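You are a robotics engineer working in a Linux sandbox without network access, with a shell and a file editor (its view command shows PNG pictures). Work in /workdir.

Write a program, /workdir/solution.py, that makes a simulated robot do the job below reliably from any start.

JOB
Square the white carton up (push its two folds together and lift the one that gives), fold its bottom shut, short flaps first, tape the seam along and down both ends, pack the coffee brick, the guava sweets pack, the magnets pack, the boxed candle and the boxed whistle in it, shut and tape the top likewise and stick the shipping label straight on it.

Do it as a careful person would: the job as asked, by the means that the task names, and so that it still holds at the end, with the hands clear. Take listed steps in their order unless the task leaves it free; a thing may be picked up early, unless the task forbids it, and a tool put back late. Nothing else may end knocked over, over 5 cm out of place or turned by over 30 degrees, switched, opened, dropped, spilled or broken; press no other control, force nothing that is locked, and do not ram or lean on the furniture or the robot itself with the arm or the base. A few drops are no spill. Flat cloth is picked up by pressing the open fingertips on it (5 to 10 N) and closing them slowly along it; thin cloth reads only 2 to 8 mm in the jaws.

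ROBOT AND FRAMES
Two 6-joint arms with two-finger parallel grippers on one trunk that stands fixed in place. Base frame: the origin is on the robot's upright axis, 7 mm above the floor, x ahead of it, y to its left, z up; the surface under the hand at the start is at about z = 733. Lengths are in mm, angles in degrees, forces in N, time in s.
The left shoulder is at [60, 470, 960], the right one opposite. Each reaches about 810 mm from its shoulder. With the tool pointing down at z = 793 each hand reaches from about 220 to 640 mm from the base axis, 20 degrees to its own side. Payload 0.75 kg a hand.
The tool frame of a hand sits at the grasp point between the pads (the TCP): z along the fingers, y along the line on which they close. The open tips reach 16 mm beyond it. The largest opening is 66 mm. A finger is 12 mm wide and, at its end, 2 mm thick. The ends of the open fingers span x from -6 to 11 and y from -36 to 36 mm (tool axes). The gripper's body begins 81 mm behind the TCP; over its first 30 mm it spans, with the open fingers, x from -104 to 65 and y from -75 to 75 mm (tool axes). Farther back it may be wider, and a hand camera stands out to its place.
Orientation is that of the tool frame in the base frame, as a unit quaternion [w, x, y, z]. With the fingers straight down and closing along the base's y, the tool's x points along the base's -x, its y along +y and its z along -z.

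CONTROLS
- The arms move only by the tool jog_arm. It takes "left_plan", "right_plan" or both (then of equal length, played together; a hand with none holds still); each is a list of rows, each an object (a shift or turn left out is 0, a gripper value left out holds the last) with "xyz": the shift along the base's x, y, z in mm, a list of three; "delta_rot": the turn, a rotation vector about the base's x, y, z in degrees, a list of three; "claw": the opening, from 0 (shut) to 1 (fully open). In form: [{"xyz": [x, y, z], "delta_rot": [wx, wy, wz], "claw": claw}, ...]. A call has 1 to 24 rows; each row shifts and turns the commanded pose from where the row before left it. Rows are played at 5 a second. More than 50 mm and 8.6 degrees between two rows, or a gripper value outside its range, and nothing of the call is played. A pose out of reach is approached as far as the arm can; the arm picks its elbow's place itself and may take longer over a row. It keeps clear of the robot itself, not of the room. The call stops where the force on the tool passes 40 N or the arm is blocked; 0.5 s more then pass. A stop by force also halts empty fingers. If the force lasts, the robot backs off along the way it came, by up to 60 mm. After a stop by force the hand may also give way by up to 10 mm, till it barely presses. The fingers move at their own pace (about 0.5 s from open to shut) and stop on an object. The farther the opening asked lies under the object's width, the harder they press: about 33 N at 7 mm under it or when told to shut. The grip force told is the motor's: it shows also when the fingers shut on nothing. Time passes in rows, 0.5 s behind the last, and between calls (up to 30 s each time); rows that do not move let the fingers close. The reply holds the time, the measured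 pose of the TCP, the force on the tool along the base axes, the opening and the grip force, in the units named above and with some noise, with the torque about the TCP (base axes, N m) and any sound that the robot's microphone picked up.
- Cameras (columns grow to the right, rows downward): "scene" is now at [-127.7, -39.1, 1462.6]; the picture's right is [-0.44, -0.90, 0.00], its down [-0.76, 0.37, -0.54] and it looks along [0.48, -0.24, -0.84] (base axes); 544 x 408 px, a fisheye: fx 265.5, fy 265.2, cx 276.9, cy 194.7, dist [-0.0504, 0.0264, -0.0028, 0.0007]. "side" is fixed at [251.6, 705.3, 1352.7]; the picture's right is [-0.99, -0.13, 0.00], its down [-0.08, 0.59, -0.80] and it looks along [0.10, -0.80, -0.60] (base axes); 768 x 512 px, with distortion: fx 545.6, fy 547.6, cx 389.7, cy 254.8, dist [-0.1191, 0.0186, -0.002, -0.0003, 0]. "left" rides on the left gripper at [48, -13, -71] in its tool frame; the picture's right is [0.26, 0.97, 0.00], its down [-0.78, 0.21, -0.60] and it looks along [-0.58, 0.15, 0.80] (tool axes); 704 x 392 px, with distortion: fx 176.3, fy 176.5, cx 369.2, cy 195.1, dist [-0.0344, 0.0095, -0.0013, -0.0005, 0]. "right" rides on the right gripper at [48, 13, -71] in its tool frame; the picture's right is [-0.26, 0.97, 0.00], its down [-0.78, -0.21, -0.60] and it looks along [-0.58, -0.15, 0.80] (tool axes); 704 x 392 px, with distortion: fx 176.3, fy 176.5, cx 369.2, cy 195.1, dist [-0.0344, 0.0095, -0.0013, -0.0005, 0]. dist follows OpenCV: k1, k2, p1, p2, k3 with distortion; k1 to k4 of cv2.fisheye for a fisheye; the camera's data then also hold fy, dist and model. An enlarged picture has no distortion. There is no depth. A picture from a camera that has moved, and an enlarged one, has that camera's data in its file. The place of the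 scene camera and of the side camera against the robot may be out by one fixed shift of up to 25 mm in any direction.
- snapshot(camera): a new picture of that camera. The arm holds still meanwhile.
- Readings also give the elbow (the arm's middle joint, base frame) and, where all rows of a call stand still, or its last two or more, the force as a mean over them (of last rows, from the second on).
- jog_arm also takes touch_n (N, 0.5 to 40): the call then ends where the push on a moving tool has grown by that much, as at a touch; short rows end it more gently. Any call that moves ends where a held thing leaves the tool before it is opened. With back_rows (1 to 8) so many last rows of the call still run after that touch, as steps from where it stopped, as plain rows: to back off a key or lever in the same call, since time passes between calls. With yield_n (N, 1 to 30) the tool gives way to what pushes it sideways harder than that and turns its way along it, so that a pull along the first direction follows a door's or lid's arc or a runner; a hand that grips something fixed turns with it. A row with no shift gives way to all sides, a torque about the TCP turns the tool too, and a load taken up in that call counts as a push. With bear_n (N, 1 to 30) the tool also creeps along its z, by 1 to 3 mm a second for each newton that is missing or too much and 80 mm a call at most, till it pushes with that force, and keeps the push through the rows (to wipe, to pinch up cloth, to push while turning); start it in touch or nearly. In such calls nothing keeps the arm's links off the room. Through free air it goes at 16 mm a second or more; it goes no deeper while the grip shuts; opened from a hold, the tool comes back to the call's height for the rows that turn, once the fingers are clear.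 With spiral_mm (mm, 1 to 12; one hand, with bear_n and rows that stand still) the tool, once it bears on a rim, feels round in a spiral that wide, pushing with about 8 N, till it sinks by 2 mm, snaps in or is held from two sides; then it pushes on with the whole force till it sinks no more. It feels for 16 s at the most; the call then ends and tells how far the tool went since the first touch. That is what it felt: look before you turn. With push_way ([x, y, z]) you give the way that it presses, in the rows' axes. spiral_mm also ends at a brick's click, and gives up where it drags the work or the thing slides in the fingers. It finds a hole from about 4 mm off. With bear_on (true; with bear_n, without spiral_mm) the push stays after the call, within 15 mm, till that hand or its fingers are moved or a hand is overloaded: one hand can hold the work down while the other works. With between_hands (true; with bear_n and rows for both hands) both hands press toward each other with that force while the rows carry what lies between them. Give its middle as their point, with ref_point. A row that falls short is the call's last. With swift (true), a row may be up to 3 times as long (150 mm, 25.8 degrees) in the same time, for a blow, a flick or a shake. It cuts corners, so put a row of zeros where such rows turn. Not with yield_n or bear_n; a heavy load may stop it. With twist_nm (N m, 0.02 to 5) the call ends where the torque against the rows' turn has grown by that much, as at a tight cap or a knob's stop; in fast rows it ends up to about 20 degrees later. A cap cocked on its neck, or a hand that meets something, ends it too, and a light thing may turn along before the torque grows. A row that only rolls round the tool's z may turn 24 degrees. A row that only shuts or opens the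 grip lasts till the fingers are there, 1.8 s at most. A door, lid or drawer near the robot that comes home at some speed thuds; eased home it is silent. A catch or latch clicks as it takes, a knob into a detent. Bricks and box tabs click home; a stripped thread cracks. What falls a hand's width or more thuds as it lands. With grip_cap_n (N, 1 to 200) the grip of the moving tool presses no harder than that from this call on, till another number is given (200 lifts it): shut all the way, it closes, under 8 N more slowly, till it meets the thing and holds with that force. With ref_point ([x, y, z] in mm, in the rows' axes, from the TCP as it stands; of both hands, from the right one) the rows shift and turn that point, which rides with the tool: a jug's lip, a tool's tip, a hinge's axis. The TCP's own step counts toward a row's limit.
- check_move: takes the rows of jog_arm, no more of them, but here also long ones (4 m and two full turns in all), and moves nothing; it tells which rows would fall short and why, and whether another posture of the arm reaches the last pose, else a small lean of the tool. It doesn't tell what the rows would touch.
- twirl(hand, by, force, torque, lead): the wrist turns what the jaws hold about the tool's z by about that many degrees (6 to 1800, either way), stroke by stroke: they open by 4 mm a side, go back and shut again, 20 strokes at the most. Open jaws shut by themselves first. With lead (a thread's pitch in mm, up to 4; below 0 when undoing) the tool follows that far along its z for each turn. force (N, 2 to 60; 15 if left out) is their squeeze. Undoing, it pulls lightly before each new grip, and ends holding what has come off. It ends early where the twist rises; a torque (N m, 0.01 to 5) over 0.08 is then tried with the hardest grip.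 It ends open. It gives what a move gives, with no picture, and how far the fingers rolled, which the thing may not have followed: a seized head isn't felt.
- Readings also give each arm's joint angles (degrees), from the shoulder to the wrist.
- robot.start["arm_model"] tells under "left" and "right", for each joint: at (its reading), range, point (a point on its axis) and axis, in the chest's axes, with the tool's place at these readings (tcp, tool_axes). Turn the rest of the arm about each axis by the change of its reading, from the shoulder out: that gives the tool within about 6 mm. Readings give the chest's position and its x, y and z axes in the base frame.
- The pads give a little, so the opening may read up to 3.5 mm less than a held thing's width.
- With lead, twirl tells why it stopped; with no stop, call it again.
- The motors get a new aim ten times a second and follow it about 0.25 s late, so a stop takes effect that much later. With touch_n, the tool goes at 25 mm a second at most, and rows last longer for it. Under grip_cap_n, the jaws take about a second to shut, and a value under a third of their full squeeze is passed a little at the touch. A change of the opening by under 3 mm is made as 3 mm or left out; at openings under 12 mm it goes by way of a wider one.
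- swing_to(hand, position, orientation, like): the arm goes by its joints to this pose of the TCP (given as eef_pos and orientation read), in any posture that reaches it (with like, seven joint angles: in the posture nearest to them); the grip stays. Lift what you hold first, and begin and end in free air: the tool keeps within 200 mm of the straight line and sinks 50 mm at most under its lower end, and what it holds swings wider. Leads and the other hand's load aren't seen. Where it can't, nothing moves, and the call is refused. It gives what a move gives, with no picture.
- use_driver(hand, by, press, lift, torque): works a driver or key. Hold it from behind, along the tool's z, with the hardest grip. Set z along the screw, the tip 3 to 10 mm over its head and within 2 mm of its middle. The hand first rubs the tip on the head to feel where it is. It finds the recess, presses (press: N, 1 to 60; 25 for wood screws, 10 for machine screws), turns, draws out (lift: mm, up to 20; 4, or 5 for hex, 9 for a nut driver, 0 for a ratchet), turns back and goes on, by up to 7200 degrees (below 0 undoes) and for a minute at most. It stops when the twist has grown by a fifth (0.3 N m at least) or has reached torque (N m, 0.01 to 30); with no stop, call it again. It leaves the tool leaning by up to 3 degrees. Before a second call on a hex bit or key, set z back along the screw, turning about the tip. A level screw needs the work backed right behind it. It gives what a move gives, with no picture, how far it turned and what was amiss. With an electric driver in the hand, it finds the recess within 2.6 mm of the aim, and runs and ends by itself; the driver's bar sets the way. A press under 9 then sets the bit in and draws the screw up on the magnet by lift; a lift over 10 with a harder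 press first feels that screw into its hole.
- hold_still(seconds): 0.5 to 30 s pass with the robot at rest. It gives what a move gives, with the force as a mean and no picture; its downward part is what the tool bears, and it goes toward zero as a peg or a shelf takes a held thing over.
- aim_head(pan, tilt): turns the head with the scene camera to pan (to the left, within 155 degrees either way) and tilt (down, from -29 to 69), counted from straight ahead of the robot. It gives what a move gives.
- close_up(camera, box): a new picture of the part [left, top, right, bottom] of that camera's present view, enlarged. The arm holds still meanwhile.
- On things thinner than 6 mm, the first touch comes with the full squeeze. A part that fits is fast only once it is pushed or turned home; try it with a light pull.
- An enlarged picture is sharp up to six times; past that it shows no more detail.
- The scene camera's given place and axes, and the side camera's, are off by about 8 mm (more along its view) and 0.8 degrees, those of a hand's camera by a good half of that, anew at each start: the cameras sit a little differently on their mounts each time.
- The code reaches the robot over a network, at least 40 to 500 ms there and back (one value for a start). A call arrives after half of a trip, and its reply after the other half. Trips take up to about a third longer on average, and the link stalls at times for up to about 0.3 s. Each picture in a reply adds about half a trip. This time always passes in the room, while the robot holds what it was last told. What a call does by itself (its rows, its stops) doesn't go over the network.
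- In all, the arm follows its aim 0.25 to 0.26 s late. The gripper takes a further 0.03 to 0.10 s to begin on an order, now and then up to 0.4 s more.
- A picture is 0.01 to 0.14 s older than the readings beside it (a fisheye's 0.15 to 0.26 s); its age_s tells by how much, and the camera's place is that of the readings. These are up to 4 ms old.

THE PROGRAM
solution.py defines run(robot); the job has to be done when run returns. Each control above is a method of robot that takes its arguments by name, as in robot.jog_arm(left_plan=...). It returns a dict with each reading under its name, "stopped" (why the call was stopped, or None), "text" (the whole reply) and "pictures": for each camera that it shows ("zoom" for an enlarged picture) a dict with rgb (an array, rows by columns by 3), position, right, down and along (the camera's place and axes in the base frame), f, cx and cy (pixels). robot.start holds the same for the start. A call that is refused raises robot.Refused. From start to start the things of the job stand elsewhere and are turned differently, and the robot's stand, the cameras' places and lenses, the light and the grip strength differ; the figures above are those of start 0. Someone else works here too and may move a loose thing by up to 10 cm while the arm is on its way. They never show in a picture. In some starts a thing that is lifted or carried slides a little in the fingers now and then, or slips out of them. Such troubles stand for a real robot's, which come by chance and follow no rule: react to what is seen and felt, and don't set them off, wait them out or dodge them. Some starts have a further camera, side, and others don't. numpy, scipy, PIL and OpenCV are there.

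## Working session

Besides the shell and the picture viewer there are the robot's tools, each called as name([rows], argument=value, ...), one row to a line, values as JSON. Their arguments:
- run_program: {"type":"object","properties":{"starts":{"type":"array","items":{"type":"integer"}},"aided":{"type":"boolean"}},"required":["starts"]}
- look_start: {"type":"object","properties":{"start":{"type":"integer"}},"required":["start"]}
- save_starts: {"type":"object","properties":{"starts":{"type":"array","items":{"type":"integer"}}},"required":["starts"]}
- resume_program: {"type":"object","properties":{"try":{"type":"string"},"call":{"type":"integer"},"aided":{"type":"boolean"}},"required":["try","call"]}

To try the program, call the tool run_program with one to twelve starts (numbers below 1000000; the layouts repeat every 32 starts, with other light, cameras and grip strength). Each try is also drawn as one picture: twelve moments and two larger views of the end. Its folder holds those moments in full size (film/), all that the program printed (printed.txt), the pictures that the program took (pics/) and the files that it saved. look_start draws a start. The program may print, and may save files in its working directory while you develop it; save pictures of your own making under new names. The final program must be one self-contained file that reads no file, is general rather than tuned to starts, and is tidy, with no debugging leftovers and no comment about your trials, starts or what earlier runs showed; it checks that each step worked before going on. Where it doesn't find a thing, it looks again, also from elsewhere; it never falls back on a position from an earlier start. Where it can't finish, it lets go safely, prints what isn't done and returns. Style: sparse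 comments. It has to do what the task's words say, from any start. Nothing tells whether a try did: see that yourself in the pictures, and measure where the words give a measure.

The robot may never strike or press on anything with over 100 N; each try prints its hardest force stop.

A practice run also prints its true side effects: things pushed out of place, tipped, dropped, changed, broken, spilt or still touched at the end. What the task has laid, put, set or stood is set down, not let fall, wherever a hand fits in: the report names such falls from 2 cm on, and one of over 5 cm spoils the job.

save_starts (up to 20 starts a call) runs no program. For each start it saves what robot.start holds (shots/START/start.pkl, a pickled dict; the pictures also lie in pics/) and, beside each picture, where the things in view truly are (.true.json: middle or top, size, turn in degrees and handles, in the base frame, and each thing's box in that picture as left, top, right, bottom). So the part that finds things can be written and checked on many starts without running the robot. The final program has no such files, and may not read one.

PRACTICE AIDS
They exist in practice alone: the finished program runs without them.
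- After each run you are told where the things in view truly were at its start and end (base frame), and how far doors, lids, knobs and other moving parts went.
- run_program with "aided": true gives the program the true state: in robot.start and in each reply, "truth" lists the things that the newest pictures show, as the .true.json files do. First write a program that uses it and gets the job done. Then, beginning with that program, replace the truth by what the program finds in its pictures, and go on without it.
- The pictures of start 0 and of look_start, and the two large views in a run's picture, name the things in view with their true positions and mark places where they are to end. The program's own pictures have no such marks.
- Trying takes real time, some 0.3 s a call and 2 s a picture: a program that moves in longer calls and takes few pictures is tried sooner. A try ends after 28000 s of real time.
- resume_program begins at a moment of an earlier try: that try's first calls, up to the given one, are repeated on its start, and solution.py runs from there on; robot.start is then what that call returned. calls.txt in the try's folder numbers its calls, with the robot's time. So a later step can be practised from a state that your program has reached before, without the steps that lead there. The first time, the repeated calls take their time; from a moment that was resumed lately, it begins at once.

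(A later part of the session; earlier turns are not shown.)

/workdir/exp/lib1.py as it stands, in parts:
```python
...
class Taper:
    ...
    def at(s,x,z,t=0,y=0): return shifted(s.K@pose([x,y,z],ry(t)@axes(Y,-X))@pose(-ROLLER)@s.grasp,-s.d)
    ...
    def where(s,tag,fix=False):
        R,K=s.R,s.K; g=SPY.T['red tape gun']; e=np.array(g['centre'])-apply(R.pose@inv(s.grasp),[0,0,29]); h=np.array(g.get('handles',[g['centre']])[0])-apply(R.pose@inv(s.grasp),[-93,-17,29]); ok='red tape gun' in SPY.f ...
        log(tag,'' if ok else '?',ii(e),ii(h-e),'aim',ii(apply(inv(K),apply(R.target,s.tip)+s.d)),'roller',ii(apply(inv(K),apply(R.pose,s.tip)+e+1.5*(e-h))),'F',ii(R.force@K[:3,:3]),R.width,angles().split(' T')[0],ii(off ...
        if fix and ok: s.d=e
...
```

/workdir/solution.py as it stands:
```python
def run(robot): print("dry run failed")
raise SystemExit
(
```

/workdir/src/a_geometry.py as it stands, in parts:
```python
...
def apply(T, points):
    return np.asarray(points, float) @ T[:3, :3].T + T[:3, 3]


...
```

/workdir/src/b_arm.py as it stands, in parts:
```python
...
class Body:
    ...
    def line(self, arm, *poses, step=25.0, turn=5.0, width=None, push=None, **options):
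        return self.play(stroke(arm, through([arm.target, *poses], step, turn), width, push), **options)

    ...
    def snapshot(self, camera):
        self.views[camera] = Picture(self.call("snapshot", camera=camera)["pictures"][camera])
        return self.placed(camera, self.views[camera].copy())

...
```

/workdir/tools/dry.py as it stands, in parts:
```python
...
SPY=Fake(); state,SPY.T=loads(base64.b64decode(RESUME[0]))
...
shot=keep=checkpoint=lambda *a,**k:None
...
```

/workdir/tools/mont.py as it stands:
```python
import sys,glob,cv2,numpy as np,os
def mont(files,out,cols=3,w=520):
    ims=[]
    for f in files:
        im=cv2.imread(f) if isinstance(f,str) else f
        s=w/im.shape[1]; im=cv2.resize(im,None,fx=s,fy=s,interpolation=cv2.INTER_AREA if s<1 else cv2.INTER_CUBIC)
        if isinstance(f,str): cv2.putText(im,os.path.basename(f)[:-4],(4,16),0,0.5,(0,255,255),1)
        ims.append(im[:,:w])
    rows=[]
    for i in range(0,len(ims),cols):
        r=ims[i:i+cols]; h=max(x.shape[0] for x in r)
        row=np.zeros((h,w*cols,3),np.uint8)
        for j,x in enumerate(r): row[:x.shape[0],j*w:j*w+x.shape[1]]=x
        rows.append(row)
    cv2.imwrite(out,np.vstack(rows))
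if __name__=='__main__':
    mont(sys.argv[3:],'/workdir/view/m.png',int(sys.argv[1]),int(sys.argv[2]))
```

```bash
cd /workdir && cat exp/harness.py exp/lib1.py
```

```text
# ================= development harness
import pickle, io, base64, zlib, time, traceback, json
np.set_printoptions(precision=1,suppress=True,linewidth=220)
_LOG=[]; _PICS=[]; _TRACE=[]
def ii(v): return '('+' '.join('%d'%round(x) for x in v)+')'
def _fmt(a):
    if isinstance(a,(float,np.floating)): return '%.2f'%a
    return str(a)
def log(*a): _LOG.append('%d t%.0f '%(SPY.n,SPY.t)+' '.join(map(_fmt,a)))
class Spy:
    def __init__(s,robot,n=0):
        s._r=robot; s.start=robot.start; s.Refused=robot.Refused; s.n=n; s.T={}; s.fresh=set(); s.t=robot.start.get('time_s',0); s.note(robot.start)
    def note(s,r):
        if r.get('truth'): s.fresh={t['name'].replace('white carton ','') for t in r['truth']}
        for t in r.get('truth') or []: s.T[t['name'].replace('white carton ','')]=t
    def __getattr__(s,k):
        if k.startswith('__'): raise AttributeError(k)
        def f(**kw):
            r=getattr(s._r,k)(**kw); s.n+=1; s.note(r); s.t=r.get('time_s',s.t); s.last=r
            _TRACE.append((s.n,k,{a:b for a,b in r.items() if a not in('pictures','text')},kw))
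            if k not in('snapshot','close_up'):
                x=[l for l in r['text'].split('\n') if not l.startswith(('left_','right_','chest','head','time','left joints','right joints','stops so far'))]
                if x: log('TEXT',x)
            return r
        return f
class _P(pickle.Pickler):
    def persistent_id(s,o):
        if isinstance(o,Spy): return '@spy'
        if isinstance(o,type) and globals().get(o.__name__) is o and o.__module__==__name__: return o.__name__
class _U(pickle.Unpickler):
    def persistent_load(s,n): return SPY if n=='@spy' else globals()[n]
def dumps(o):
    f=io.BytesIO(); _P(f).dump(o); return zlib.compress(f.getvalue(),3)
def loads(b): return _U(io.BytesIO(zlib.decompress(b))).load()
def checkpoint(name,state):
    SPY.hold_still(seconds=.5); slim(state[0])
    open('ck_%s_%d.pkl'%(name,SPY.n),'wb').write(dumps((state,SPY.T))); log('CHECKPOINT',name,'real %.0f'%(time.time()-_T0))
def keep(name,*o): open('kp_%04d_%s.pkl'%(SPY.n,name),'wb').write(dumps((o,{k:SPY.T[k] for k in SPY.fresh})))
def shot(b,name,cam='side',at=None,size=300):
    if cam=='side':
        if at is None: rgb=SPY.snapshot(camera='side')['pictures']['side']['rgb']
        else:
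            v=b.views['side']; uv=np.clip(v.project(box_corners([size*.6]*3)+at),0,[768,512])
            rgb=SPY.close_up(camera='side',box=[int(x) for x in np.r_[uv.min(0),uv.max(0)]])['pictures']['zoom']['rgb']
    else: rgb=(b.snapshot(cam) if at is None else b.close_up(cam,box_corners([size*.6]*3)+at)).rgb
    cv2.imwrite('v_%04d_%s.jpg'%(SPY.n,name),np.array(rgb,np.uint8)[...,::-1])
def angles():
    n=['right wall']+[a+' '+b+' flap' for b in('bottom','top') for a in('left','right','front','back')]
    v=['%d'%round(SPY.T[k]['now'])+('' if k in SPY.fresh else '?') if k in SPY.T else '-' for k in n]
    c=SPY.T.get('white carton',{})
    v[0]=next(('%.0f'%(SPY.T[k]['now'] if k!='back wall' else 180-SPY.T[k]['now']) for k in('right wall','left wall','back wall') if k in SPY.fresh),v[0])
    return 'W%s B[%s] T[%s] at %s y%s t%s%s'%(v[0],' '.join(v[1:5]),' '.join(v[5:]),c.get('centre'),c.get('yaw'),c.get('tilt'),'' if 'white carton' in SPY.fresh else '?')
def run(robot):
    global SPY,_T0
    _T0=time.time(); SPY=Spy(robot,RESUME[1] if RESUME else 0); state=None
    if RESUME:
        state,T=loads(base64.b64decode(RESUME[0])); SPY.T={**T,**SPY.T}
    try: main(SPY,state)
    except Exception:
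        log('|'.join(l.strip()[:110] for l in traceback.format_exc().split('\n')[3:] if l.strip()[:1] not in '~^').replace('File "solution.py",','\n')); print(traceback.format_exc().strip().split('\n')[-1])
    log('END real %.0f'%(time.time()-_T0))
    open('log.txt','w').write('\n'.join(_LOG)+'\n'); pickle.dump(_TRACE,open('trace.pkl','wb'))
def goto(b,*pairs,width=None):
    S=[]
    for a,T in pairs:
        P=a.postures(T)
        if not P: raise Failed(f'{a.name} no posture {T}')
        q=min(P,key=lambda q:np.abs(q-a.aim).sum()+1000*(q[4]*a.aim[4]<0)); S.append(Stroke(a,joint_line(a.aim,q),width))
    return b.play(*S)
def err(a): return offset(a.target,a.pose)
def slim(b):
    for v in b.views.values(): v.rgb=np.zeros_like(v.rgb); v.data=dict(v.data,rgb=v.rgb)
def begin(robot):
    b=Body(robot); table,scenes=calibrate(b); keep('scenes',scenes,table); b.snapshot('scene'); slim(b); checkpoint('cal',(b,table)); return b,table
def gun(R,tag=''):
    g=SPY.T['red tape gun']; h=g.get('handles',[g['centre']])[0]
    log(tag,'gun' if 'red tape gun' in SPY.fresh else 'gun?',apply(inv(R.pose),g['centre']),apply(inv(R.pose),h),'w',R.width,'err',err(R),'F',R.force,*[(k,SPY.T[k]) for k in SPY.fresh if 'tape' in k and 'gun' not in k])
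def tipat(F,side,p,t,cam_up=False,roll=0,x=3):
    return F@pose(p,rx(-side*t)@rz(-side*90+180*cam_up)@DOWN@rz(roll))@pose([-x,0,-TIP])
def both(b,A,B,step=15,pushes=(None,None),**kw):
    L,R=b.arms; n=max(len(between(L.target,A,step)),len(between(R.target,B,step)))
    return b.play(*[stroke(a,[nudged(a.target,offset(a.target,T)*(i+1)/n) for i in range(n)],push=p) for a,T,p in((L,A,pushes[0]),(R,B,pushes[1]))],**kw)
def branch(a,poses):
    P=[q for q in a.postures(poses[0]) if a.track(through(poses) or poses,q) is not None]
    if not P: raise Failed(f'{a.name} no branch {[len(a.postures(T)) for T in poses]}')
    return min(P,key=lambda q:np.abs(q-a.aim).sum())
def enter(b,*pairs,width=None):
    return b.play(*[Stroke(a,joint_line(a.aim,branch(a,P)),width) for a,P in pairs])
def tframe():
    """carton frame from truth: x=left, y=back, z=top"""
    T={k:SPY.T[k] for k in (SPY.fresh if sum('wall' in k or 'flap' in k for k in SPY.fresh)>3 else SPY.T)}; A,B=[],[]
    w=next((T[k]['now'] if k!='back wall' else 180-T[k]['now'] for k in('right wall','left wall','back wall') if k in T),SPY.T['right wall']['now'])
    mid={'left':vec(122,0,0),'right':vec(-122,0,0),'back':vec(-85*cos(w),1.7+85*sin(w),0),'front':vec(85*cos(w),-1.7-85*sin(w),0)}
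    for n,m in mid.items():
        k=n+' wall' if n!='front' else 'white carton'; h=46.6 if n in('left','right') else 50.6
        if k in T: A.append(m); B.append(T[k]['centre'])
        for e,s in(('top',1),('bottom',-1)):
            if f'{n} {e} flap' in T: A.append(m+s*h*Z); B.append(T[f'{n} {e} flap']['pivot'])
    A,B=np.array(A),np.array(B); Rm=Rotation.align_vectors(B-B.mean(0),A-A.mean(0))[0].as_matrix()
    return pose(B.mean(0)-Rm@A.mean(0),Rm)
def report(b,t):
    C=tframe(); log(t,angles().split(' at')[0],ii(C[:3,3]),'h%.0f z%s'%(heading(C[:3,0]),ii(np.degrees(np.arcsin(C[2,:3])))),'e',ii(err(b.left)[:3]),ii(err(b.right)[:3]),'F',ii(b.left.force),ii(b.right.force))
def kframe():
    C=tframe(); h=heading(C[:3,0]); return pose(C[:3,3],rz(135+wrap(h-135,180)))
def troom(table,skip=()):
    B=[(pose([600,0,table-50]),vec(1200,2000,100)),PLATFORM]
    for n,t in SPY.T.items():
        if n in skip: continue
        if n in('coffee brick','guava sweets pack','magnets pack','boxed candle','boxed whistle','label feeder','red tape gun'): B.append((pose(t['centre'],rz(t['yaw'])),vec(*t['size'])))
    if 'carton' not in skip:
        g=lambda e,o:[SPY.T.get(f'{n} {e} flap',{}).get('now',0) for n in o]
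        B+=carton_boxes(tframe(),g('top',('left','back','right','front')),g('bottom',('left','front','right','back')))
    return B
def fly(b,B,*goals):
    G=[]
    for a,P,w in goals:
        q=entry(a,P) if isinstance(P,list) else P
        if q is None: raise Failed(f'{a.name} no entry {[len(a.postures(T)) for T in P]}')
        G.append((a,q,w))
    for a,q,w in G:
        g=gaps(*arm_spheres(a,q,max(w or 0,a.width)),B); i=np.unravel_index(g.argmin(),g.shape)
        if g.min()<5: log('TIGHT',a.name,g.min(),'box',B[i[0]][1],'sphere',i[1],q)
    r=travel(b,B,*G)
    for a,q,w in G:
        if np.abs(a.q-q).max()>6: raise Failed(f'POSTURE OFF {a.name} {a.q} {q}')
    return r
def cpose(s): return pose(s[:3],rz(s[3])@rx(s[4]))
def cstate(C):
    h=heading(C[:3,0]); M=rz(-h)@C[:3,:3]; return np.r_[C[:3,3],h,(round(atan2(M[2,1],M[1,1])/90)*90)%360]
def carry(b,table,s0,s1,al=(30,30),roll=1,high=215,f=8,y0=20,chunk=23):
    L,R=b.arms
    s0=np.r_[s0,al[0]]; s1=np.r_[s1,al[1]]; a0=s0.copy(); a1=s1.copy(); a0[2]=a1[2]=table+high
    S=[s0]; m=a1.copy(); m[4:]=a0[4:]
    for A,B,k in((s0,a0,1),(a0,a1,1),(a1,s1+[0,0,15,0,0,0],1),(s1+[0,0,15,0,0,0],s1,.25)):
        n=int(max(norm((B-A)[:3])/16,norm((B-A)[3:])/5)/k)+1; S+=list(np.linspace(A,B,n+1)[1:])
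    def h(a,s,off=0): return cpose(s)@fingertip([a.side*(126+off),y0,0],axes([-a.side*cos(s[5]),0,sin(s[5])],roll*a.side*Y))
    fly(b,troom(table),*[(a,[shifted(h(a,s0,30),20*Z)]+[h(a,s) for s in S],66) for a in b.arms])
    both(b,h(L,s0,20),h(R,s0,20)); both(b,h(L,s0),h(R,s0),5,learn=False); report(b,'touch')
    def go(S): b.play(*[stroke(a,[h(a,s) for s in S],push=[pushing(-f*a.side*cpose(s)[:3,0]) for s in S]) for a in b.arms])
    go([s0]*2); report(b,'squeeze')
    ks=list(range(0,len(S),chunk)) if np.isscalar(chunk) else chunk
    for k,k1 in zip(ks,ks[1:]+[99]):
        go(S[k:k1]); C=tframe(); d=offset(cpose(S[k:k1][-1]),C)
        if k1-k==1: shot(b,'c','scene',S[k][:3],500)
        log(k,angles()[:4],d.round(),*[apply(inv(C)@a.pose,[3.3,0,16]).round() for a in b.arms],*[(a.force@C[:3,:3]).round() for a in b.arms])
        if SPY.fresh and norm(d)>50: raise Failed('lost')
    both(b,h(L,s1),h(R,s1),5,learn=False);both(b,h(L,s1,30),h(R,s1,30),8); report(b,'free'); b.snapshot('scene')
def choose(arm,options,boxes,width,cap=15):
    """options: list of (key,poses)"""
    best=None
    for i,(key,P) in enumerate(options):
        q=entry(arm,P)
        if q is None: continue
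        Q=arm.track([P[0]]+through(P),q); g=min(gaps(*arm_spheres(arm,q,width),boxes).min() for q in Q[::2]+Q[-1:])
        s=min(g,cap)-.02*i-.3*max(0,25-np.abs(np.array(Q)[:,4]).min())
        if best is None or s>best[0]: best=(s,key,g)
    if best is None: raise Failed(f'{arm.name} no option')
    log('choose',arm.name,best[1],best[2]); return best[1]
def square(b,table):
    L,R=b.arms
    c=SPY.T['white carton']; F=pose([*c['centre'][:2],table],rz(c['yaw']+90)); mid=apply(F,[0,0,80])
    lp=lambda y,z,t=26: tipat(F,1,[0,y,z],t,x=-1.5)
    def rp(y,z): return F@fingertip([0,y,z],rx(22)@DOWN,-33)
    tips=lambda: (apply(inv(F)@L.pose,[-1.5,0,16]),apply(inv(F)@R.pose,[3.3,-33,16]))
    def rep(t): l,r=tips(); log(t,angles().split(' T')[0],ii(l),ii(r),'d %.0f'%norm(l-r),ii(L.force@F[:3,:3]),ii(R.force@F[:3,:3]))
    def first(a): return rp(-120-174*cos(a),3.5+174*sin(a))
    def arc(a,out=0): return rp(-124-out-174*cos(a)+np.interp(a,[2,70,90],[22,7,0]),max(4,174*sin(a)-18))
    fly(b,troom(table),(L,[lp(132,60),lp(130,0)],0),(R,[rp(-312,60),first(2),first(70),arc(30),arc(60),arc(95)],66))
    both(b,lp(132,16),rp(-303,14),10)
    both(b,lp(132,-1),rp(-303,-4),4,learn=False)
    l,r=tips(); F[2,3]+=r[2]-.7; zl=l[2]-r[2]+.7; table=F[2,3]
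    b.line(R,rp(-303,8.5),step=3); b.settle(R,within=1,tries=3); rep('up')
    F=F@pose([0,tips()[1][1]+294,0])
    def force(a,f,k): return F[:3,:3]@vec(0,cos(a*k),-sin(a*k))*f
    def go(path,a0,a1,n,f,k=.415,pin=True):
        A=np.linspace(a0,a1,n); S=[stroke(R,[path(t) for t in A],push=[pushing(force(t,f,k),(3,-33,16)) for t in A])]
        if pin: S.append(stroke(L,[lp(120,zl,np.interp(t,[45,75],[26,35])) for t in A],push=[pushing(force(t,f,k)*[-1,-1,0]-4*Z) for t in A]))
        b.play(*S); rep('a%d f%d'%(a1,f))
    b.line(L,lp(116,zl),step=4,push=pushing(force(0,-5,0)-3*Z)); rep('pushed')
    go(first,1.6,1.6,2,17); go(first,1.6,14,6,17); go(first,14,35,6,10)
    if SPY.fresh and float(angles()[1:3])<20: raise Failed('flat')
    go(first,35,72,8,6)
    b.play(stroke(R,[shifted(first(t),-o*F[:3,1]) for t,o in zip(np.linspace(70,15,10),np.linspace(0,20,10))]),learn=False); rep('down')
    b.line(R,arc(14,45),arc(12,25),step=8); b.line(R,arc(12),step=5,learn=False); rep('straddle')
    go(arc,12,45,10,3,1); go(arc,45,68,7,4,1); go(arc,68,84,6,10,1)
    if SPY.fresh and float(angles()[1:3])<60: raise Failed('flat')
    b.line(L,lp(140,30,35),lp(185,110,35)); go(arc,84,97,7,10,1,0); go(arc,97,92,4,10,1,0); shot(b,'s','scene',mid,500)
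    if SPY.fresh and float(angles()[1:3])<80: raise Failed('flat')
    rep=lambda t:report(b,t)
    C=tframe() if SPY.fresh else F@pose([0,0,89],rz(90)@rx(90))
    def fl(a,off,h1,pitch,roll,dz):
        p=apply(C@hinge(0,-1)@pose(R=ry(-a)),[2+off,0,72])+dz*Z
        return fingertip(p,pointing(heading(C[:3,2])-(h1+(95-a)/95*(80-h1)/2),pitch,roll))
    P=lambda par:[fl(0,40,*par),fl(0,0,*par),fl(30,0,*par),fl(60,0,*par),fl(100,0,*par)]
    B=troom(table,['carton'])+[x for i,x in enumerate(carton_boxes(C)) if i!=2]
    par=choose(L,[(p,P(p)) for p in itertools.product((50,40,60),(3,10),(-30,-60,-90,30,60,90),(0,20,35))],B,0)
    fly(b,troom(table,['carton'])+carton_boxes(C),(L,P(par),0)); a0=0
    b.line(L,fl(0,10,*par))
    for a in (70,85,100):
        b.play(stroke(L,[fl(t,0,*par) for t in np.linspace(a0,a,(a-a0)//4)]),learn=False); a0=a; rep('fold %d'%a)
    shot(b,'f','scene',mid,500)
    b.play(stroke(L,[fl(t,8,*par) for t in np.linspace(a,0,14)]+[fl(0,25,*par),fl(0,40,*par)]),learn=False); rep('back')
    b.line(R,shifted(arc(92),F[:3,:3]@vec(0,-10,15)),shifted(arc(92),F[:3,:3]@vec(0,-40,60)),step=10); b.snapshot('scene'); rep('released')
    return table,C
def flaps(b,table):
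    L,R=b.arms; b.snapshot('scene'); K=kframe()@pose([0,0,46.5]); mid=K[:3,3]
    def rep(t): log(t,angles().split(' at')[0],ii(offset(K,kframe()@pose([0,0,46.5]))[[0,1,2,5]]),'e',ii(err(L)[:3]),ii(err(R)[:3]),'F',ii(L.force),ii(R.force),L.width)
    def on(k,a,r,off=0,s=0): return apply(pose([0,0,-46.5])@hinge(k)@pose(R=ry(-a)),[2+off,s,r])
    LR=rx(-8)@rz(-90)@DOWN; B=troom(table,['carton']); cb=lambda *u: carton_boxes(K@pose([0,0,-46.5]),u)
    def rs(a,off=0): return K@fingertip(on(2,a,np.interp(a,[90,110],[68,76]),off,25),ry(-10)@LR,-33)
    def rl(a,off=0): return K@fingertip(on(0,a,np.interp(a,[40,90],[70,60]),off,-38),ry(-30)@LR,33)
    def lp(a,back=0): return K@pose([0,87,4],rx(a))@fingertip([88,0,60],pointing(180,10))@pose([0,0,-back])
    fly(b,troom(table),(R,[shifted(rs(0,15),40*Z),rs(0),rs(90),rl(30,20),rl(95)],66),(L,[lp(0,70),lp(0),lp(35),lp(70)],50))
    both(b,lp(0),rs(0,15),12); b.grip(L,0); rep('pinched')
    b.play(stroke(R,[rs(t) for t in np.linspace(0,125,20)]),learn=False); rep('right')
    b.line(R,shifted(rs(125),125*Z),rl(30,14)); rep('over')
    b.play(stroke(R,[rl(t) for t in np.linspace(30,102,14)]),learn=False); rep('left')
    b.play(stroke(L,[lp(a) for a in np.linspace(0,36,8)]),learn=False); rep('near'); shot(b,'n','scene',mid,400)
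    b.line(R,shifted(rl(95),K[:3,:3]@vec(-20,-5,60)),shifted(rl(95),K[:3,:3]@vec(-70,-10,135))); rep('out')
    b.play(stroke(L,[lp(a) for a in np.linspace(36,70,8)]),learn=False); rep('near')
    def rp(a,back=0): return K@pose([0,-87,4],rx(-a))@fingertip([-88,0,60],pointing(0,10))@pose([0,0,-back])
    fly(b,troom(table),(R,[shifted(rp(0,20),45*Z),rp(0),rp(35),rp(70)],50))
    b.line(R,rp(0),step=12); b.grip(R,0); rep('R pinched')
    b.play(stroke(R,[rp(a) for a in np.linspace(0,70,14)]),learn=False); rep('far')
    b.play(stroke(L,[lp(a) for a in np.linspace(70,45,5)]),learn=False); b.grip(L,20); b.line(L,lp(45,70),step=12); rep('L off'); shot(b,'o','scene',mid,400)
    def lh(a,off=0): return K@fingertip(on(1,a,53,off,-60),pointing(180,58),-33)
    fly(b,B+cb(90,35,90,70),(L,[lh(30,25),lh(30),lh(60),lh(90)],66))
    b.line(L,lh(30,5),step=10); b.play(stroke(L,[lh(a) for a in np.linspace(30,68,8)]),learn=False); rep('L on')
    b.grip(R,14); b.line(R,rp(70,70),step=12); rep('R off')
    b.play(stroke(L,[lh(a) for a in np.linspace(68,90,5)],push=pushing(-12*Z))); rep('shut'); shot(b,'s','scene',mid,400)
    return K
ROLLER=vec(141,-52,29)
GUN=np.array([(x,-17,29,20) for x in range(-140,-20,22)]+[(36,8,29,60),(141,-52,15,16),(141,-52,43,16),(110,-40,29,32)])
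def ggrasp(beta): return pose([-44,-17,15],ry(-beta)@DOWN@rz(180))@pose([-3.5,0,-6.6])
def gbeta(b,tag='',cam='right'):
    R=b.right; shot(b,'g'+tag,cam); g=SPY.T['red tape gun']; c=apply(inv(R.pose),g['centre']); h=apply(inv(R.pose),g.get('handles',[g['centre']])[0])
    beta=atan2(c[2]-h[2],c[0]-h[0]); log(tag,'gun' if 'red tape gun' in SPY.fresh else 'gun?',ii(c),ii(h),'beta %.1f'%beta,'want',ii(apply(inv(ggrasp(beta)),[0,0,29])),ii(apply(inv(ggrasp(beta)),[-93,-17,29])),'w',R.width,'e',ii(err(R)),'F',ii(R.force)); return beta
class Taper:
    def __init__(s,b,beta=47,d=(-3,-8,-13)):
        s.b=b; R=s.R=b.right; s.K=kframe()@pose([0,0,52.5]); s.d=vec(*d); s.set(beta)
    def set(s,beta):
        R=s.R; g=s.grasp=ggrasp(beta); R.held=np.c_[apply(inv(g),GUN[:,:3]),GUN[:,3]]; R.load=(4,apply(inv(g),[20,-5,25])); s.tip=apply(inv(g),ROLLER)
    def at(s,x,z,t=0,y=0): return shifted(s.K@pose([x,y,z],ry(t)@axes(Y,-X))@pose(-ROLLER)@s.grasp,-s.d)
    def push(s,x,z): return pushing(s.K[:3,:3]@vec(x,0,z),s.tip)
    def where(s,tag,fix=False):
        R,K=s.R,s.K; g=SPY.T['red tape gun']; e=np.array(g['centre'])-apply(R.pose@inv(s.grasp),[0,0,29]); h=np.array(g.get('handles',[g['centre']])[0])-apply(R.pose@inv(s.grasp),[-93,-17,29]); ok='red tape gun' in SPY.fresh
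        log(tag,'' if ok else '?',ii(e),ii(h-e),'aim',ii(apply(inv(K),apply(R.target,s.tip)+s.d)),'roller',ii(apply(inv(K),apply(R.pose,s.tip)+e+1.5*(e-h))),'F',ii(R.force@K[:3,:3]),R.width,angles().split(' T')[0],ii(offset(K,kframe()@pose([0,0,52.5]))[[0,1,2,5]]),*[SPY.T[k] for k in SPY.fresh if 'tape' in k and 'gun' not in k])
        if fix and ok: s.d=e
def getgun(b,table,g):
    L,R=b.arms
    G=pose([*g['centre'][:2],table],rz(g['yaw']))
    P=lambda yaw:[shifted(T,z*Z) for T in [G@ggrasp(0)@pose(R=rz(yaw))] for z in(90,0,290)]
    yaw=next(y for y in(0,3,-3,6,-6,9,-9,12,-12) if entry(R,P(y)) is not None); P=P(yaw)
    fly(b,troom(table),(R,P,50)); b.line(R,P[1],step=15); b.settle(R)
    b.grip(R,0); T=Taper(b,47)
    b.line(R,P[2],step=12)
    fly(b,troom(table,['red tape gun']),(R,vec(5,-28,103,0,15,0),None)); gbeta(b,'level')
    for cap in (15,8,5): b.grip(R,0,grip_cap_n=cap); gbeta(b,'cap%d'%cap); log(SPY.last.get('right_gripper_force'))
    b.play(Stroke(R,joint_line(R.aim,vec(5,-28,93,0,15,0),2))); gbeta(b,'up')
    b.grip(R,0,grip_cap_n=200); b.play(Stroke(R,joint_line(R.aim,vec(5,-28,103,0,15,0))))
    try: b.swing(R,vec(5,-15,120,0,-15,0))
    except SPY.Refused as e: log('refused',e)
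    return gbeta(b,'tight'),P
```

```bash
cd /workdir && cat exp/e29full.py exp/e31.py exp/e30.py exp/e23.py exp/e18.py; cat tools/build.py tools/dry.py tools/last.sh
```

```text
def main(robot,st):
    b,table,beta,P=st; L,R=b.arms
    b.snapshot('scene'); T=Taper(b,beta); K=T.K; at=T.at; end=apply(K,[110,0,0]); t=-20; t2=52
    fly(b,troom(table,['red tape gun']),(R,[at(-165,-55,t),at(-136,-55,t),at(-136,12,t),at(-80,12,5),at(100,12,10),at(138,12,t2),at(138,-55,t2)],None))
    b.line(R,at(-148,-55,t)); b.settle(R); T.where('near',1)
    b.line(R,at(-136,-55,t),step=4,learn=False); b.line(R,at(-121,-55,t),step=4,push=T.push(8,0)); T.where('pressed')
    for z in (-35,-15): b.line(R,at(-121,z,t),step=4,push=T.push(8,0)); T.where('wall')
    b.line(R,at(-138,-8,t),at(-138,26,t+10),at(-85,24,12),step=6,learn=False); T.where('over')
    b.line(R,at(-85,12,12),step=3,learn=False); b.play(stroke(R,[at(-85,12,12)]*2,push=T.push(0,-7))); T.where('down')
    if SPY.fresh and err(R)[2]<-8: raise Failed('off')
    b.line(R,at(-40,12,8),step=5,push=T.push(0,-7)); T.where('top'); shot(b,'p','scene',K[:3,3],400); checkpoint('half',st)
    b.line(L,shifted(L.target,K[:3,:3]@vec(40,0,50))); T.where('L up')
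    if SPY.fresh and SPY.T['front bottom flap']['now']<80: raise Failed('sprang')
    lb=lambda x,hd,p,roll,z=0: K@fingertip([x,-62,z],pointing(hd,p,roll))
    Q=R.track(through([at(-50,12,5),at(100,12,10),at(138,12,t2),at(138,-55,t2),at(145,-55,25)],40,14))
    B=troom(table,['red tape gun','carton'])
    c,q=easiest(L,lambda *c:[lb(*c,30),lb(*c)],[(100,),(115,130),(20,35),(-40,0)],B,0,others=[arm_spheres(R,q,22) for q in Q],touching=carton_boxes(kframe(),[90]*4))
    fly(b,troom(table,['red tape gun']),(L,q,0)); b.line(L,lb(*c),step=6,learn=False); b.play(stroke(L,[lb(*c)]*2,push=pushing(-10*Z))); T.where('L on')
    b.line(R,at(100,12,10),at(126,12,30),step=7,push=T.push(0,-7)); T.where('top')
    shot(b,'p','scene',K[:3,3],400); checkpoint('edge',st)
    b.line(R,at(139,10,t2),at(137,-4,t2),step=5,learn=False); T.where('round')
    for z in (-20,-35,-55): b.line(R,at(122,z,t2),step=4,push=T.push(-8,0)); T.where('wall')
    shot(b,'p','side',end,250); checkpoint('wall',st)
    b.line(R,at(126,-55,32),turn=2,push=T.push(-8,0)); T.where('cut'); shot(b,'p','side',end,250)
    b.line(R,at(165,-45,25),step=4,learn=False); T.where('off'); shot(b,'p','side',end,250)
    b.line(R,at(175,40,10),step=6,learn=False); T.where('off'); shot(b,'p','side',end,250)
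def main(robot,st):
    b,table,beta,P=st; L,R=b.arms
    b.snapshot('scene'); T=Taper(b,beta,(9,-14,-13)); K=T.K; at=T.at; end=apply(K,[110,0,-20]); t2=62
    b.line(R,at(132,12,25),step=5,push=T.push(0,-5)); T.where('end')
    b.line(R,at(146,10,30),at(146,-20,45),at(143,-50,t2),step=5,learn=False); T.where('round')
    for x in (138,134,130,126,122):
        b.line(R,at(x,-50,t2),step=2,learn=False); T.where('wall')
        if 'heard' in SPY.last['text']: break
    shot(b,'p','side',end,250); checkpoint('wall',st)
    for t in (50,40,30):
        b.line(R,at(x,-50,t),turn=2,learn=False); T.where('cut%d'%t)
        if 'snap' in SPY.last['text']: break
    b.line(R,at(160,-50,30),at(165,50,10),step=6,learn=False); T.where('off'); shot(b,'p','side',end,250); checkpoint('cut',st)
def main(robot,st):
    b,table=st[:2]; L,R=b.arms; g=SPY.T['red tape gun']
    beta,P=getgun(b,table,g); checkpoint('gun',(b,table,beta,P))
def main(robot,st):
    b,table=st; L,R=b.arms
    s1=vec(410,-70,table+137,110,180)
    b.snapshot('scene'); carry(b,table,cstate(tframe()),s1,al=(8,8),chunk=12,y0=30)
    checkpoint('up',(b,table))
    if not SPY.fresh: globals()['tframe']=lambda:cpose(s1)
    K=flaps(b,table)
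    checkpoint('shut',(b,table,K))
def main(robot,st):
    b,table=st or begin(robot)
    b.snapshot('scene')
    table,C=square(b,table)
    if SPY.fresh and float(angles()[1:3])<75: raise Failed('unlocked')
    checkpoint('one',(b,table))
    s1=vec(385,-70,table+137,108,180)
    carry(b,table,cstate(tframe() if SPY.fresh else C),s1,chunk=6,y0=30)
    shot(b,'c','scene',s1[:3],600)
    checkpoint('up',(b,table))
import sys,glob,base64,re
src='\n\n'.join(open(f).read() for f in sorted(glob.glob('/workdir/src/*.py')))
res='None'
if len(sys.argv)>2:
    f=sorted(glob.glob(f'/workdir/runs/{sys.argv[2]+("" if "start" in sys.argv[2] else "*")}/ck_{sys.argv[3]}_*.pkl'))[0]; n=int(re.findall(r'_(\d+).pkl',f)[0])
    res='(%r,%d)'%(base64.b64encode(open(f,'rb').read()).decode(),n); print('resume',f.split('/')[3],n,len(res))
out=src+open('/workdir/exp/harness.py').read()+open('/workdir/exp/lib1.py').read()+open(f'/workdir/exp/{sys.argv[1]}.py').read()+'\nRESUME='+res+'\n'
compile(out,'solution.py','exec'); open('/workdir/solution.py','w').write(out)
# runs solution.py's main from its checkpoint on a robot that follows perfectly
import sys,traceback
G={'__name__':'__main__'}
G=globals()
exec(compile(open('/workdir/solution.py').read(),'solution.py','exec'),G)
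class Fake:
    last={"text":""};n=0;t=0;fresh=set();Refused=KeyError
    def __getattr__(s,k): return lambda **kw:{'stopped':None}
SPY=Fake(); state,SPY.T=loads(base64.b64decode(RESUME[0]))
def _call(self,control,**kw):
    SPY.n+=1
    for a in self.arms:
        a.read_q=a.aim-a.error; a.read_pose=a.forward(a.read_q); a.width=a.opening
    return {'stopped':None,'text':''}
Body.call=_call
Body.snapshot=lambda s,c: s.placed(c,s.views[c].copy())
Body.close_up=lambda s,c,p: s.placed(c,s.views[c].copy())
shot=keep=checkpoint=lambda *a,**k:None
_play=Body.play
def play(self,*S,**kw):
    if '-v' in sys.argv:
        for s in S:
            q=np.array(s.joints); print(SPY.n,s.arm.name[0],len(q),q[-1].round(),'min|q4| %.0f'%np.abs(q[:,4]).min())
    return _play(self,*S,**kw)
Body.play=play
try: main(SPY,state); print('dry ok',SPY.n,'calls',*[l for l in _LOG if 'TIGHT' in l or 'choose' in l or 'easiest' in l],sep='\n ')
except Exception:
    print(''.join(l[:200] for l in traceback.format_exc().splitlines(True)[3:] if l.strip()[:1] not in '~^')); print(_LOG[-2:]); open('/workdir/solution.py','w').write('def run(robot): print("dry run failed")\nraise SystemExit\n(')
#!/bin/bash
# usage: last.sh [cols] [w] [rundir-prefix]
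d=$(ls -d /workdir/runs/${3:-*} | tail -1); echo $d; cut -c1-260 $d/log.txt
rm -f /workdir/view/m.png; ls $d/v_*.jpg >/dev/null 2>&1 && python3 /workdir/tools/mont.py ${1:-4} ${2:-450} $d/v_*.jpg
```

```bash
cd /workdir && sed -i 's/t2=62/t2=56/' exp/e31.py && python3 tools/build.py e31 071_start22 edge && python3 tools/dry.py -v
```

```text
resume 071_start22 164 28340
0 r 3 [  82.   28.   73.   88.  -63. -105.] min|q4| 62
1 r 33 [  86.   57.   42.   88.  -69. -137.] min|q4| 63
3 r 3 [  86.   55.   45.   88.  -69. -136.] min|q4| 69
4 r 2 [  86.   54.   47.   87.  -69. -134.] min|q4| 69
5 r 3 [  86.   53.   49.   87.  -69. -133.] min|q4| 69
6 r 3 [  86.   52.   51.   86.  -68. -132.] min|q4| 68
7 r 3 [  86.   51.   53.   86.  -68. -131.] min|q4| 68
8 r 4 [  85.   46.   59.   85.  -68. -124.] min|q4| 68
9 r 6 [  84.   39.   69.   84.  -66. -111.] min|q4| 66
10 r 6 [ 82.  32.  78.  83. -64. -99.] min|q4| 64
11 r 29 [ 80.  23.  72.  91. -61. -96.] min|q4| 61
dry ok
 13
 calls
```

resume_program(try="071_start22", call=164, aided=true)

```text
start 22: the program ran to its end; ended at 414 s after 18 calls; force stops 0; side effects: order gun is still touched; order carton back bottom is still touched; picture: runs/073_start22/film.png
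truly, at the start (base frame, mm): white carton middle [428.0, -30.0, 738.0], turned -93.0 degrees; coffee brick middle [273.0, 204.0, 754.0], turned -102.0 degrees; white carton inside top [383.0, -27.0, 824.0], turned -93.0 degrees; guava sweets pack middle [392.0, 288.0, 751.0], turned 140.0 degrees; magnets pack middle [436.0, 171.0, 748.0], turned 114.0 degrees; boxed candle middle [539.0, 291.0, 755.0], turned -97.0 degrees; boxed whistle middle [613.0, 75.0, 753.0], turned -148.0 degrees; shipping label middle [666.0, -241.0, 811.0], turned -82.0 degrees; white carton back wall middle [420.0, -199.0, 747.0], turned to 178.0 degrees (shut 90.0, open 0.0); white carton back bottom flap middle [326.0, -195.0, 747.0], turned to 0.0 degrees (shut 90.0, open 0.0); white carton back top flap middle [514.0, -204.0, 747.0], turned to 0.0 degrees (shut 90.0, open 0.0); white carton front bottom flap middle [334.0, -25.0, 738.0], turned to 0.0 degrees (shut 90.0, open 0.0); white carton left wall middle [430.0, 6.0, 744.0], turned to 2.0 degrees (shut 90.0, open 0.0); white carton left bottom flap middle [340.0, 10.0, 744.0], turned to 0.0 degrees (shut 90.0, open 0.0); white carton front top flap middle [522.0, -34.0, 738.0], turned to 0.0 degrees (shut 90.0, open 0.0); white carton left top flap middle [519.0, 1.0, 744.0], turned to 0.0 degrees (shut 90.0, open 0.0)
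truly, at the end (base frame, mm): white carton middle [302.0, -137.0, 872.0], turned -70.0 degrees; coffee brick middle [273.0, 204.0, 754.0], turned -102.0 degrees; white carton inside top [384.0, -108.0, 917.0], turned -70.0 degrees; guava sweets pack middle [392.0, 288.0, 751.0], turned 140.0 degrees; magnets pack middle [436.0, 171.0, 748.0], turned 114.0 degrees; boxed candle middle [539.0, 291.0, 755.0], turned -97.0 degrees; boxed whistle middle [623.0, 80.0, 753.0], turned -139.0 degrees; shipping label middle [666.0, -241.0, 811.0], turned -82.0 degrees; white carton left bottom flap middle [357.0, -37.0, 919.0], turned to 89.9 degrees (shut 90.0, open 0.0); red tape gun middle [335.0, 32.0, 1113.0], turned -61.0 degrees; white carton left wall middle [344.0, 4.0, 872.0], turned to 87.7 degrees (shut 90.0, open 0.0); white carton back bottom flap middle [427.0, -99.0, 923.0], turned to 90.2 degrees (shut 90.0, open 0.0); white carton back wall middle [468.0, -84.0, 872.0], turned to 92.3 degrees (shut 90.0, open 0.0); white carton front bottom flap middle [343.0, -123.0, 923.0], turned to 90.2 degrees (shut 90.0, open 0.0); white carton left top flap middle [344.0, 4.0, 782.0], turned to 0.1 degrees (shut 90.0, open 0.0); white carton back top flap middle [466.0, -85.0, 778.0], turned to 2.2 degrees (shut 90.0, open 0.0)
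truly, parts that move: white carton back wall turns from 90 (shut) to 0 (open) degrees: 178 at the start, 92.3 to 178 on the way, 92.3 at the end; white carton back bottom flap turns from 90 (shut) to 0 (open) degrees: 0 at the start, 0 to 90.3 on the way, 90.2 at the end; white carton back top flap turns from 90 (shut) to 0 (open) degrees: 0 at the start, 0 to 2.2 on the way, 2.2 at the end; white carton front bottom flap turns from 90 (shut) to 0 (open) degrees: 0 at the start, 0 to 90.3 on the way, 90.2 at the end; white carton left wall turns from 90 (shut) to 0 (open) degrees: 2 at the start, 2 to 87.7 on the way, 87.7 at the end; white carton left bottom flap turns from 90 (shut) to 0 (open) degrees: 0 at the start, 0 to 90 on the way, 89.9 at the end; white carton front top flap turns from 90 (shut) to 0 (open) degrees: 0 at the start, -1.1 to 0 on the way, -1.1 at the end; white carton left top flap turns from 90 (shut) to 0 (open) degrees: 0 at the start, 0 to 0.1 on the way, 0.1 at the end
```

```bash
cd /workdir && tools/last.sh 2 700
```

```text
/workdir/runs/073_start22
166 t380 end  (8 -12 -14) (0 0 1) aim (132 0 12) roller (137 2 4) F (-4 1 -6) 21.60 W88 B[90 90? 90 90] (0 0 0 0)
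168 t389 round  (12 -17 -9) (0 1 1) aim (143 0 -50) roller (140 -1 -47) F (-13 5 -3) 21.60 W88 B[90 90? 90 90] (0 0 0 0)
169 t391 wall  (11 -17 -9) (1 0 1) aim (138 0 -50) roller (136 3 -56) F (15 -6 -6) 21.60 W88 B[90 90? 90 90] (0 0 0 0)
170 t392 wall  (11 -17 -9) (1 0 1) aim (134 0 -50) roller (136 3 -58) F (15 -6 -6) 21.60 W88 B[90 90? 90 90] (0 0 0 0)
171 t394 wall  (11 -16 -10) (2 -1 3) aim (130 0 -50) roller (136 3 -61) F (16 -5 -7) 21.90 W88 B[90 90? 90 90] (0 0 0 0)
172 t395 wall  (10 -16 -11) (2 -1 4) aim (126 0 -50) roller (134 4 -64) F (16 -5 -7) 22.10 W88 B[90 90? 90 90] (0 0 0 0)
173 t397 wall  (9 -15 -13) (3 -1 5) aim (122 0 -50) roller (133 6 -66) F (16 -5 -6) 22.30 W88 B[90 90? 90 90] (0 0 0 0)
175 t398 CHECKPOINT wall real 29
176 t400 cut50  (9 -15 -14) (3 -1 5) aim (122 0 -50) roller (131 6 -67) F (14 -6 -6) 22.30 W88 B[90 90? 90 90] (0 0 0 0)
177 t402 cut40  (7 -13 -15) (4 -3 5) aim (122 0 -50) roller (137 6 -64) F (11 -4 -6) 22.30 W88 B[90 90? 90 90] (1 0 0 0)
178 t404 TEXT ['heard: snap']
178 t404 cut30  (6 -9 -17) (3 -3 4) aim (122 0 -50) roller (146 7 -59) F (12 -4 -3) 22.30 W88 B[90 90? 90 90] (1 0 0 0)
180 t412 off  (8 -5 -18) (-1 -4 2) aim (165 0 50) roller (183 -6 37) F (8 -4 -4) 22.10 W88 B[90 90? 90 90] (1 0 0 0)
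182 t414 CHECKPOINT cut real 49
182 t414 END real 49
```

View /workdir/view/m.png

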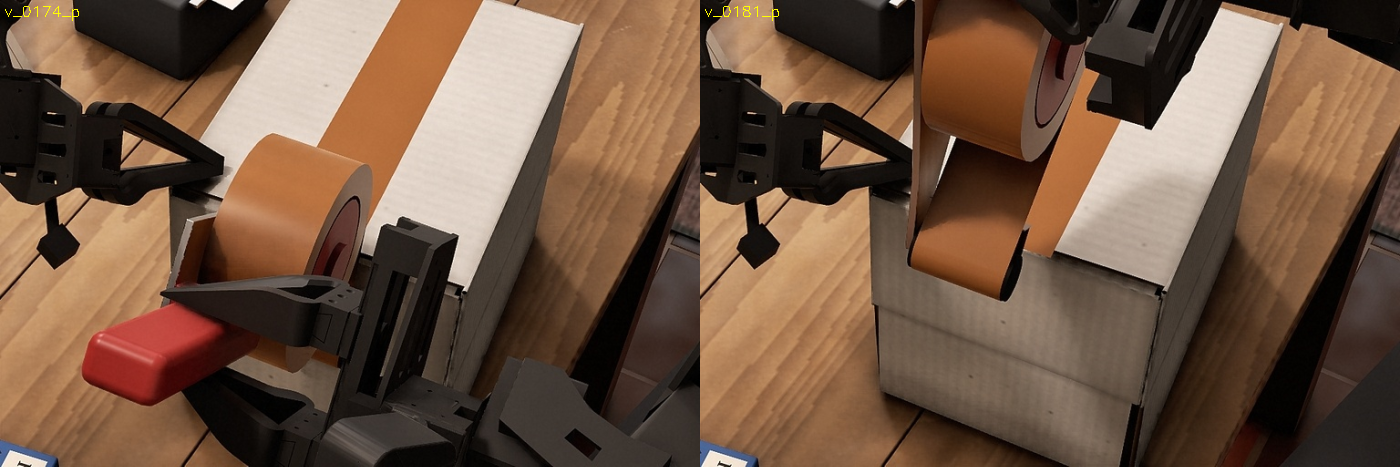

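```bash
cd /workdir && cat > exp/e32.py <<'E'
def main(robot,st):
    b,table,beta,P=st; L,R=b.arms
    b.snapshot('scene'); T=Taper(b,beta,(9,-14,-13)); K=T.K; at=T.at; end=apply(K,[110,0,-20]); t2=56
    for x in (122,114):
        for z in (-35,-20,-5,-25,-45):
            b.line(R,at(x,z,t2+(122-x)/2),step=3,learn=False); T.where('wall')
        shot(b,'p','side',end,250)
    for t in (45,38,30):
        b.line(R,at(x,-45,t),turn=2,learn=False); T.where('cut%d'%t)
        if 'snap' in SPY.last['text']: break
    b.line(R,at(160,-50,30),at(165,50,10),step=6,learn=False); T.where('off'); shot(b,'p','side',end,250)
E
python3 tools/build.py e32 073_start22 wall && python3 tools/dry.py
```

```text
resume 073_start22 175 28364
dry ok
 15
 calls
```

resume_program(try="073_start22", call=175, aided=true)

```text
start 22: the program ran to its end; ended at 437 s after 19 calls; force stops 0; side effects: order gun is still touched; order carton back bottom is still touched; picture: runs/074_start22/film.png
truly, at the start (base frame, mm): white carton middle [428.0, -30.0, 738.0], turned -93.0 degrees; coffee brick middle [273.0, 204.0, 754.0], turned -102.0 degrees; white carton inside top [383.0, -27.0, 824.0], turned -93.0 degrees; guava sweets pack middle [392.0, 288.0, 751.0], turned 140.0 degrees; magnets pack middle [436.0, 171.0, 748.0], turned 114.0 degrees; boxed candle middle [539.0, 291.0, 755.0], turned -97.0 degrees; boxed whistle middle [613.0, 75.0, 753.0], turned -148.0 degrees; shipping label middle [666.0, -241.0, 811.0], turned -82.0 degrees; white carton back wall middle [420.0, -199.0, 747.0], turned to 178.0 degrees (shut 90.0, open 0.0); white carton back bottom flap middle [326.0, -195.0, 747.0], turned to 0.0 degrees (shut 90.0, open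 0.0); white carton back top flap middle [514.0, -204.0, 747.0], turned to 0.0 degrees (shut 90.0, open 0.0); white carton front bottom flap middle [334.0, -25.0, 738.0], turned to 0.0 degrees (shut 90.0, open 0.0); white carton left wall middle [430.0, 6.0, 744.0], turned to 2.0 degrees (shut 90.0, open 0.0); white carton left bottom flap middle [340.0, 10.0, 744.0], turned to 0.0 degrees (shut 90.0, open 0.0); white carton front top flap middle [522.0, -34.0, 738.0], turned to 0.0 degrees (shut 90.0, open 0.0); white carton left top flap middle [519.0, 1.0, 744.0], turned to 0.0 degrees (shut 90.0, open 0.0)
truly, at the end (base frame, mm): white carton middle [303.0, -138.0, 872.0], turned -70.0 degrees; coffee brick middle [273.0, 204.0, 754.0], turned -102.0 degrees; white carton inside top [384.0, -108.0, 917.0], turned -70.0 degrees; guava sweets pack middle [392.0, 288.0, 751.0], turned 140.0 degrees; magnets pack middle [436.0, 171.0, 748.0], turned 114.0 degrees; boxed candle middle [539.0, 291.0, 755.0], turned -97.0 degrees; boxed whistle middle [623.0, 80.0, 753.0], turned -139.0 degrees; shipping label middle [666.0, -241.0, 811.0], turned -82.0 degrees; white carton left bottom flap middle [357.0, -38.0, 919.0], turned to 89.8 degrees (shut 90.0, open 0.0); red tape gun middle [338.0, 32.0, 1112.0], turned -48.0 degrees; white carton left wall middle [344.0, 3.0, 872.0], turned to 87.7 degrees (shut 90.0, open 0.0); white carton back bottom flap middle [427.0, -99.0, 923.0], turned to 90.1 degrees (shut 90.0, open 0.0); white carton back wall middle [468.0, -84.0, 872.0], turned to 92.3 degrees (shut 90.0, open 0.0); white carton front bottom flap middle [343.0, -123.0, 923.0], turned to 90.1 degrees (shut 90.0, open 0.0); white carton left top flap middle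 [344.0, 3.0, 782.0], turned to 0.1 degrees (shut 90.0, open 0.0); white carton back top flap middle [466.0, -85.0, 778.0], turned to 2.1 degrees (shut 90.0, open 0.0)
truly, parts that move: white carton back wall turns from 90 (shut) to 0 (open) degrees: 178 at the start, 92.2 to 178 on the way, 92.3 at the end; white carton back bottom flap turns from 90 (shut) to 0 (open) degrees: 0 at the start, 0 to 90.3 on the way, 90.1 at the end; white carton back top flap turns from 90 (shut) to 0 (open) degrees: 0 at the start, 0 to 2.1 on the way, 2.1 at the end; white carton front bottom flap turns from 90 (shut) to 0 (open) degrees: 0 at the start, 0 to 90.3 on the way, 90.1 at the end; white carton left wall turns from 90 (shut) to 0 (open) degrees: 2 at the start, 2 to 87.8 on the way, 87.7 at the end; white carton left bottom flap turns from 90 (shut) to 0 (open) degrees: 0 at the start, 0 to 90 on the way, 89.8 at the end; white carton front top flap turns from 90 (shut) to 0 (open) degrees: 0 at the start, -1.1 to 0 on the way, -1.1 at the end; white carton left top flap turns from 90 (shut) to 0 (open) degrees: 0 at the start, 0 to 0.1 on the way, 0.1 at the end
```

```bash
cd /workdir && tools/last.sh 3 500
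```

```text
/workdir/runs/074_start22
177 t401 wall  (9 -16 -13) (4 -1 6) aim (122 0 -35) roller (132 7 -55) F (1 0 -7) 22.30 W88 B[90 90? 90 90] (0 0 0 0)
178 t403 wall  (9 -16 -13) (3 -1 6) aim (122 0 -20) roller (133 6 -39) F (5 -1 -8) 22.30 W88 B[90 90? 90 90] (0 0 0 0)
179 t405 wall  (9 -16 -13) (3 -1 6) aim (122 0 -5) roller (132 7 -25) F (2 1 -8) 22.30 W88 B[90 90? 90 90] (0 0 0 0)
180 t408 wall  (9 -15 -13) (3 -2 5) aim (122 0 -25) roller (133 6 -34) F (1 0 -3) 22.30 W88 B[90 90? 90 90] (0 0 0 0)
181 t410 wall  (9 -16 -14) (3 -1 6) aim (122 0 -45) roller (131 6 -57) F (5 -2 -2) 22.30 W88 B[90 90? 90 90] (1 0 0 0)
183 t412 wall  (9 -16 -16) (4 -3 11) aim (114 0 -35) roller (127 7 -59) F (-7 5 -4) 23.20 W88 B[90 90? 90 90] (1 0 0 0)
184 t414 wall  (9 -16 -16) (4 -4 12) aim (114 0 -20) roller (128 6 -46) F (0 2 -8) 23.20 W88 B[90 90? 90 90] (1 0 0 0)
185 t416 wall  (9 -16 -16) (4 -3 12) aim (114 0 -5) roller (126 7 -38) F (2 1 -8) 23.20 W88 B[90 90? 90 90] (0 0 0 0)
186 t419 wall  (9 -16 -17) (4 -4 12) aim (114 0 -25) roller (127 6 -49) F (5 -2 -2) 23.20 W88 B[90 90? 90 90] (0 0 0 0)
187 t421 wall  (9 -16 -16) (4 -4 12) aim (114 0 -45) roller (127 6 -69) F (-1 1 -1) 23.20 W88 B[90 90? 90 90] (0 -1 0 0)
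189 t424 cut45  (7 -12 -19) (5 -6 11) aim (114 0 -45) roller (132 7 -73) F (13 -5 -5) 23.20 W88 B[90 90? 90 90] (0 -1 0 0)
190 t426 cut38  (6 -9 -20) (5 -8 10) aim (114 0 -45) roller (140 7 -69) F (11 -5 -4) 23.20 W88 B[90 90? 90 90] (0 -1 0 0)
191 t428 cut30  (5 -7 -20) (5 -9 8) aim (114 0 -45) roller (147 5 -63) F (12 -5 -2) 23.20 W88 B[90 90? 90 90] (0 -1 0 0)
193 t436 off  (9 -5 -19) (-4 -7 2) aim (165 0 50) roller (183 -13 37) F (10 -5 -2) 22.30 W88 B[90 90? 90 90] (1 -1 0 0)
194 t436 END real 50
```

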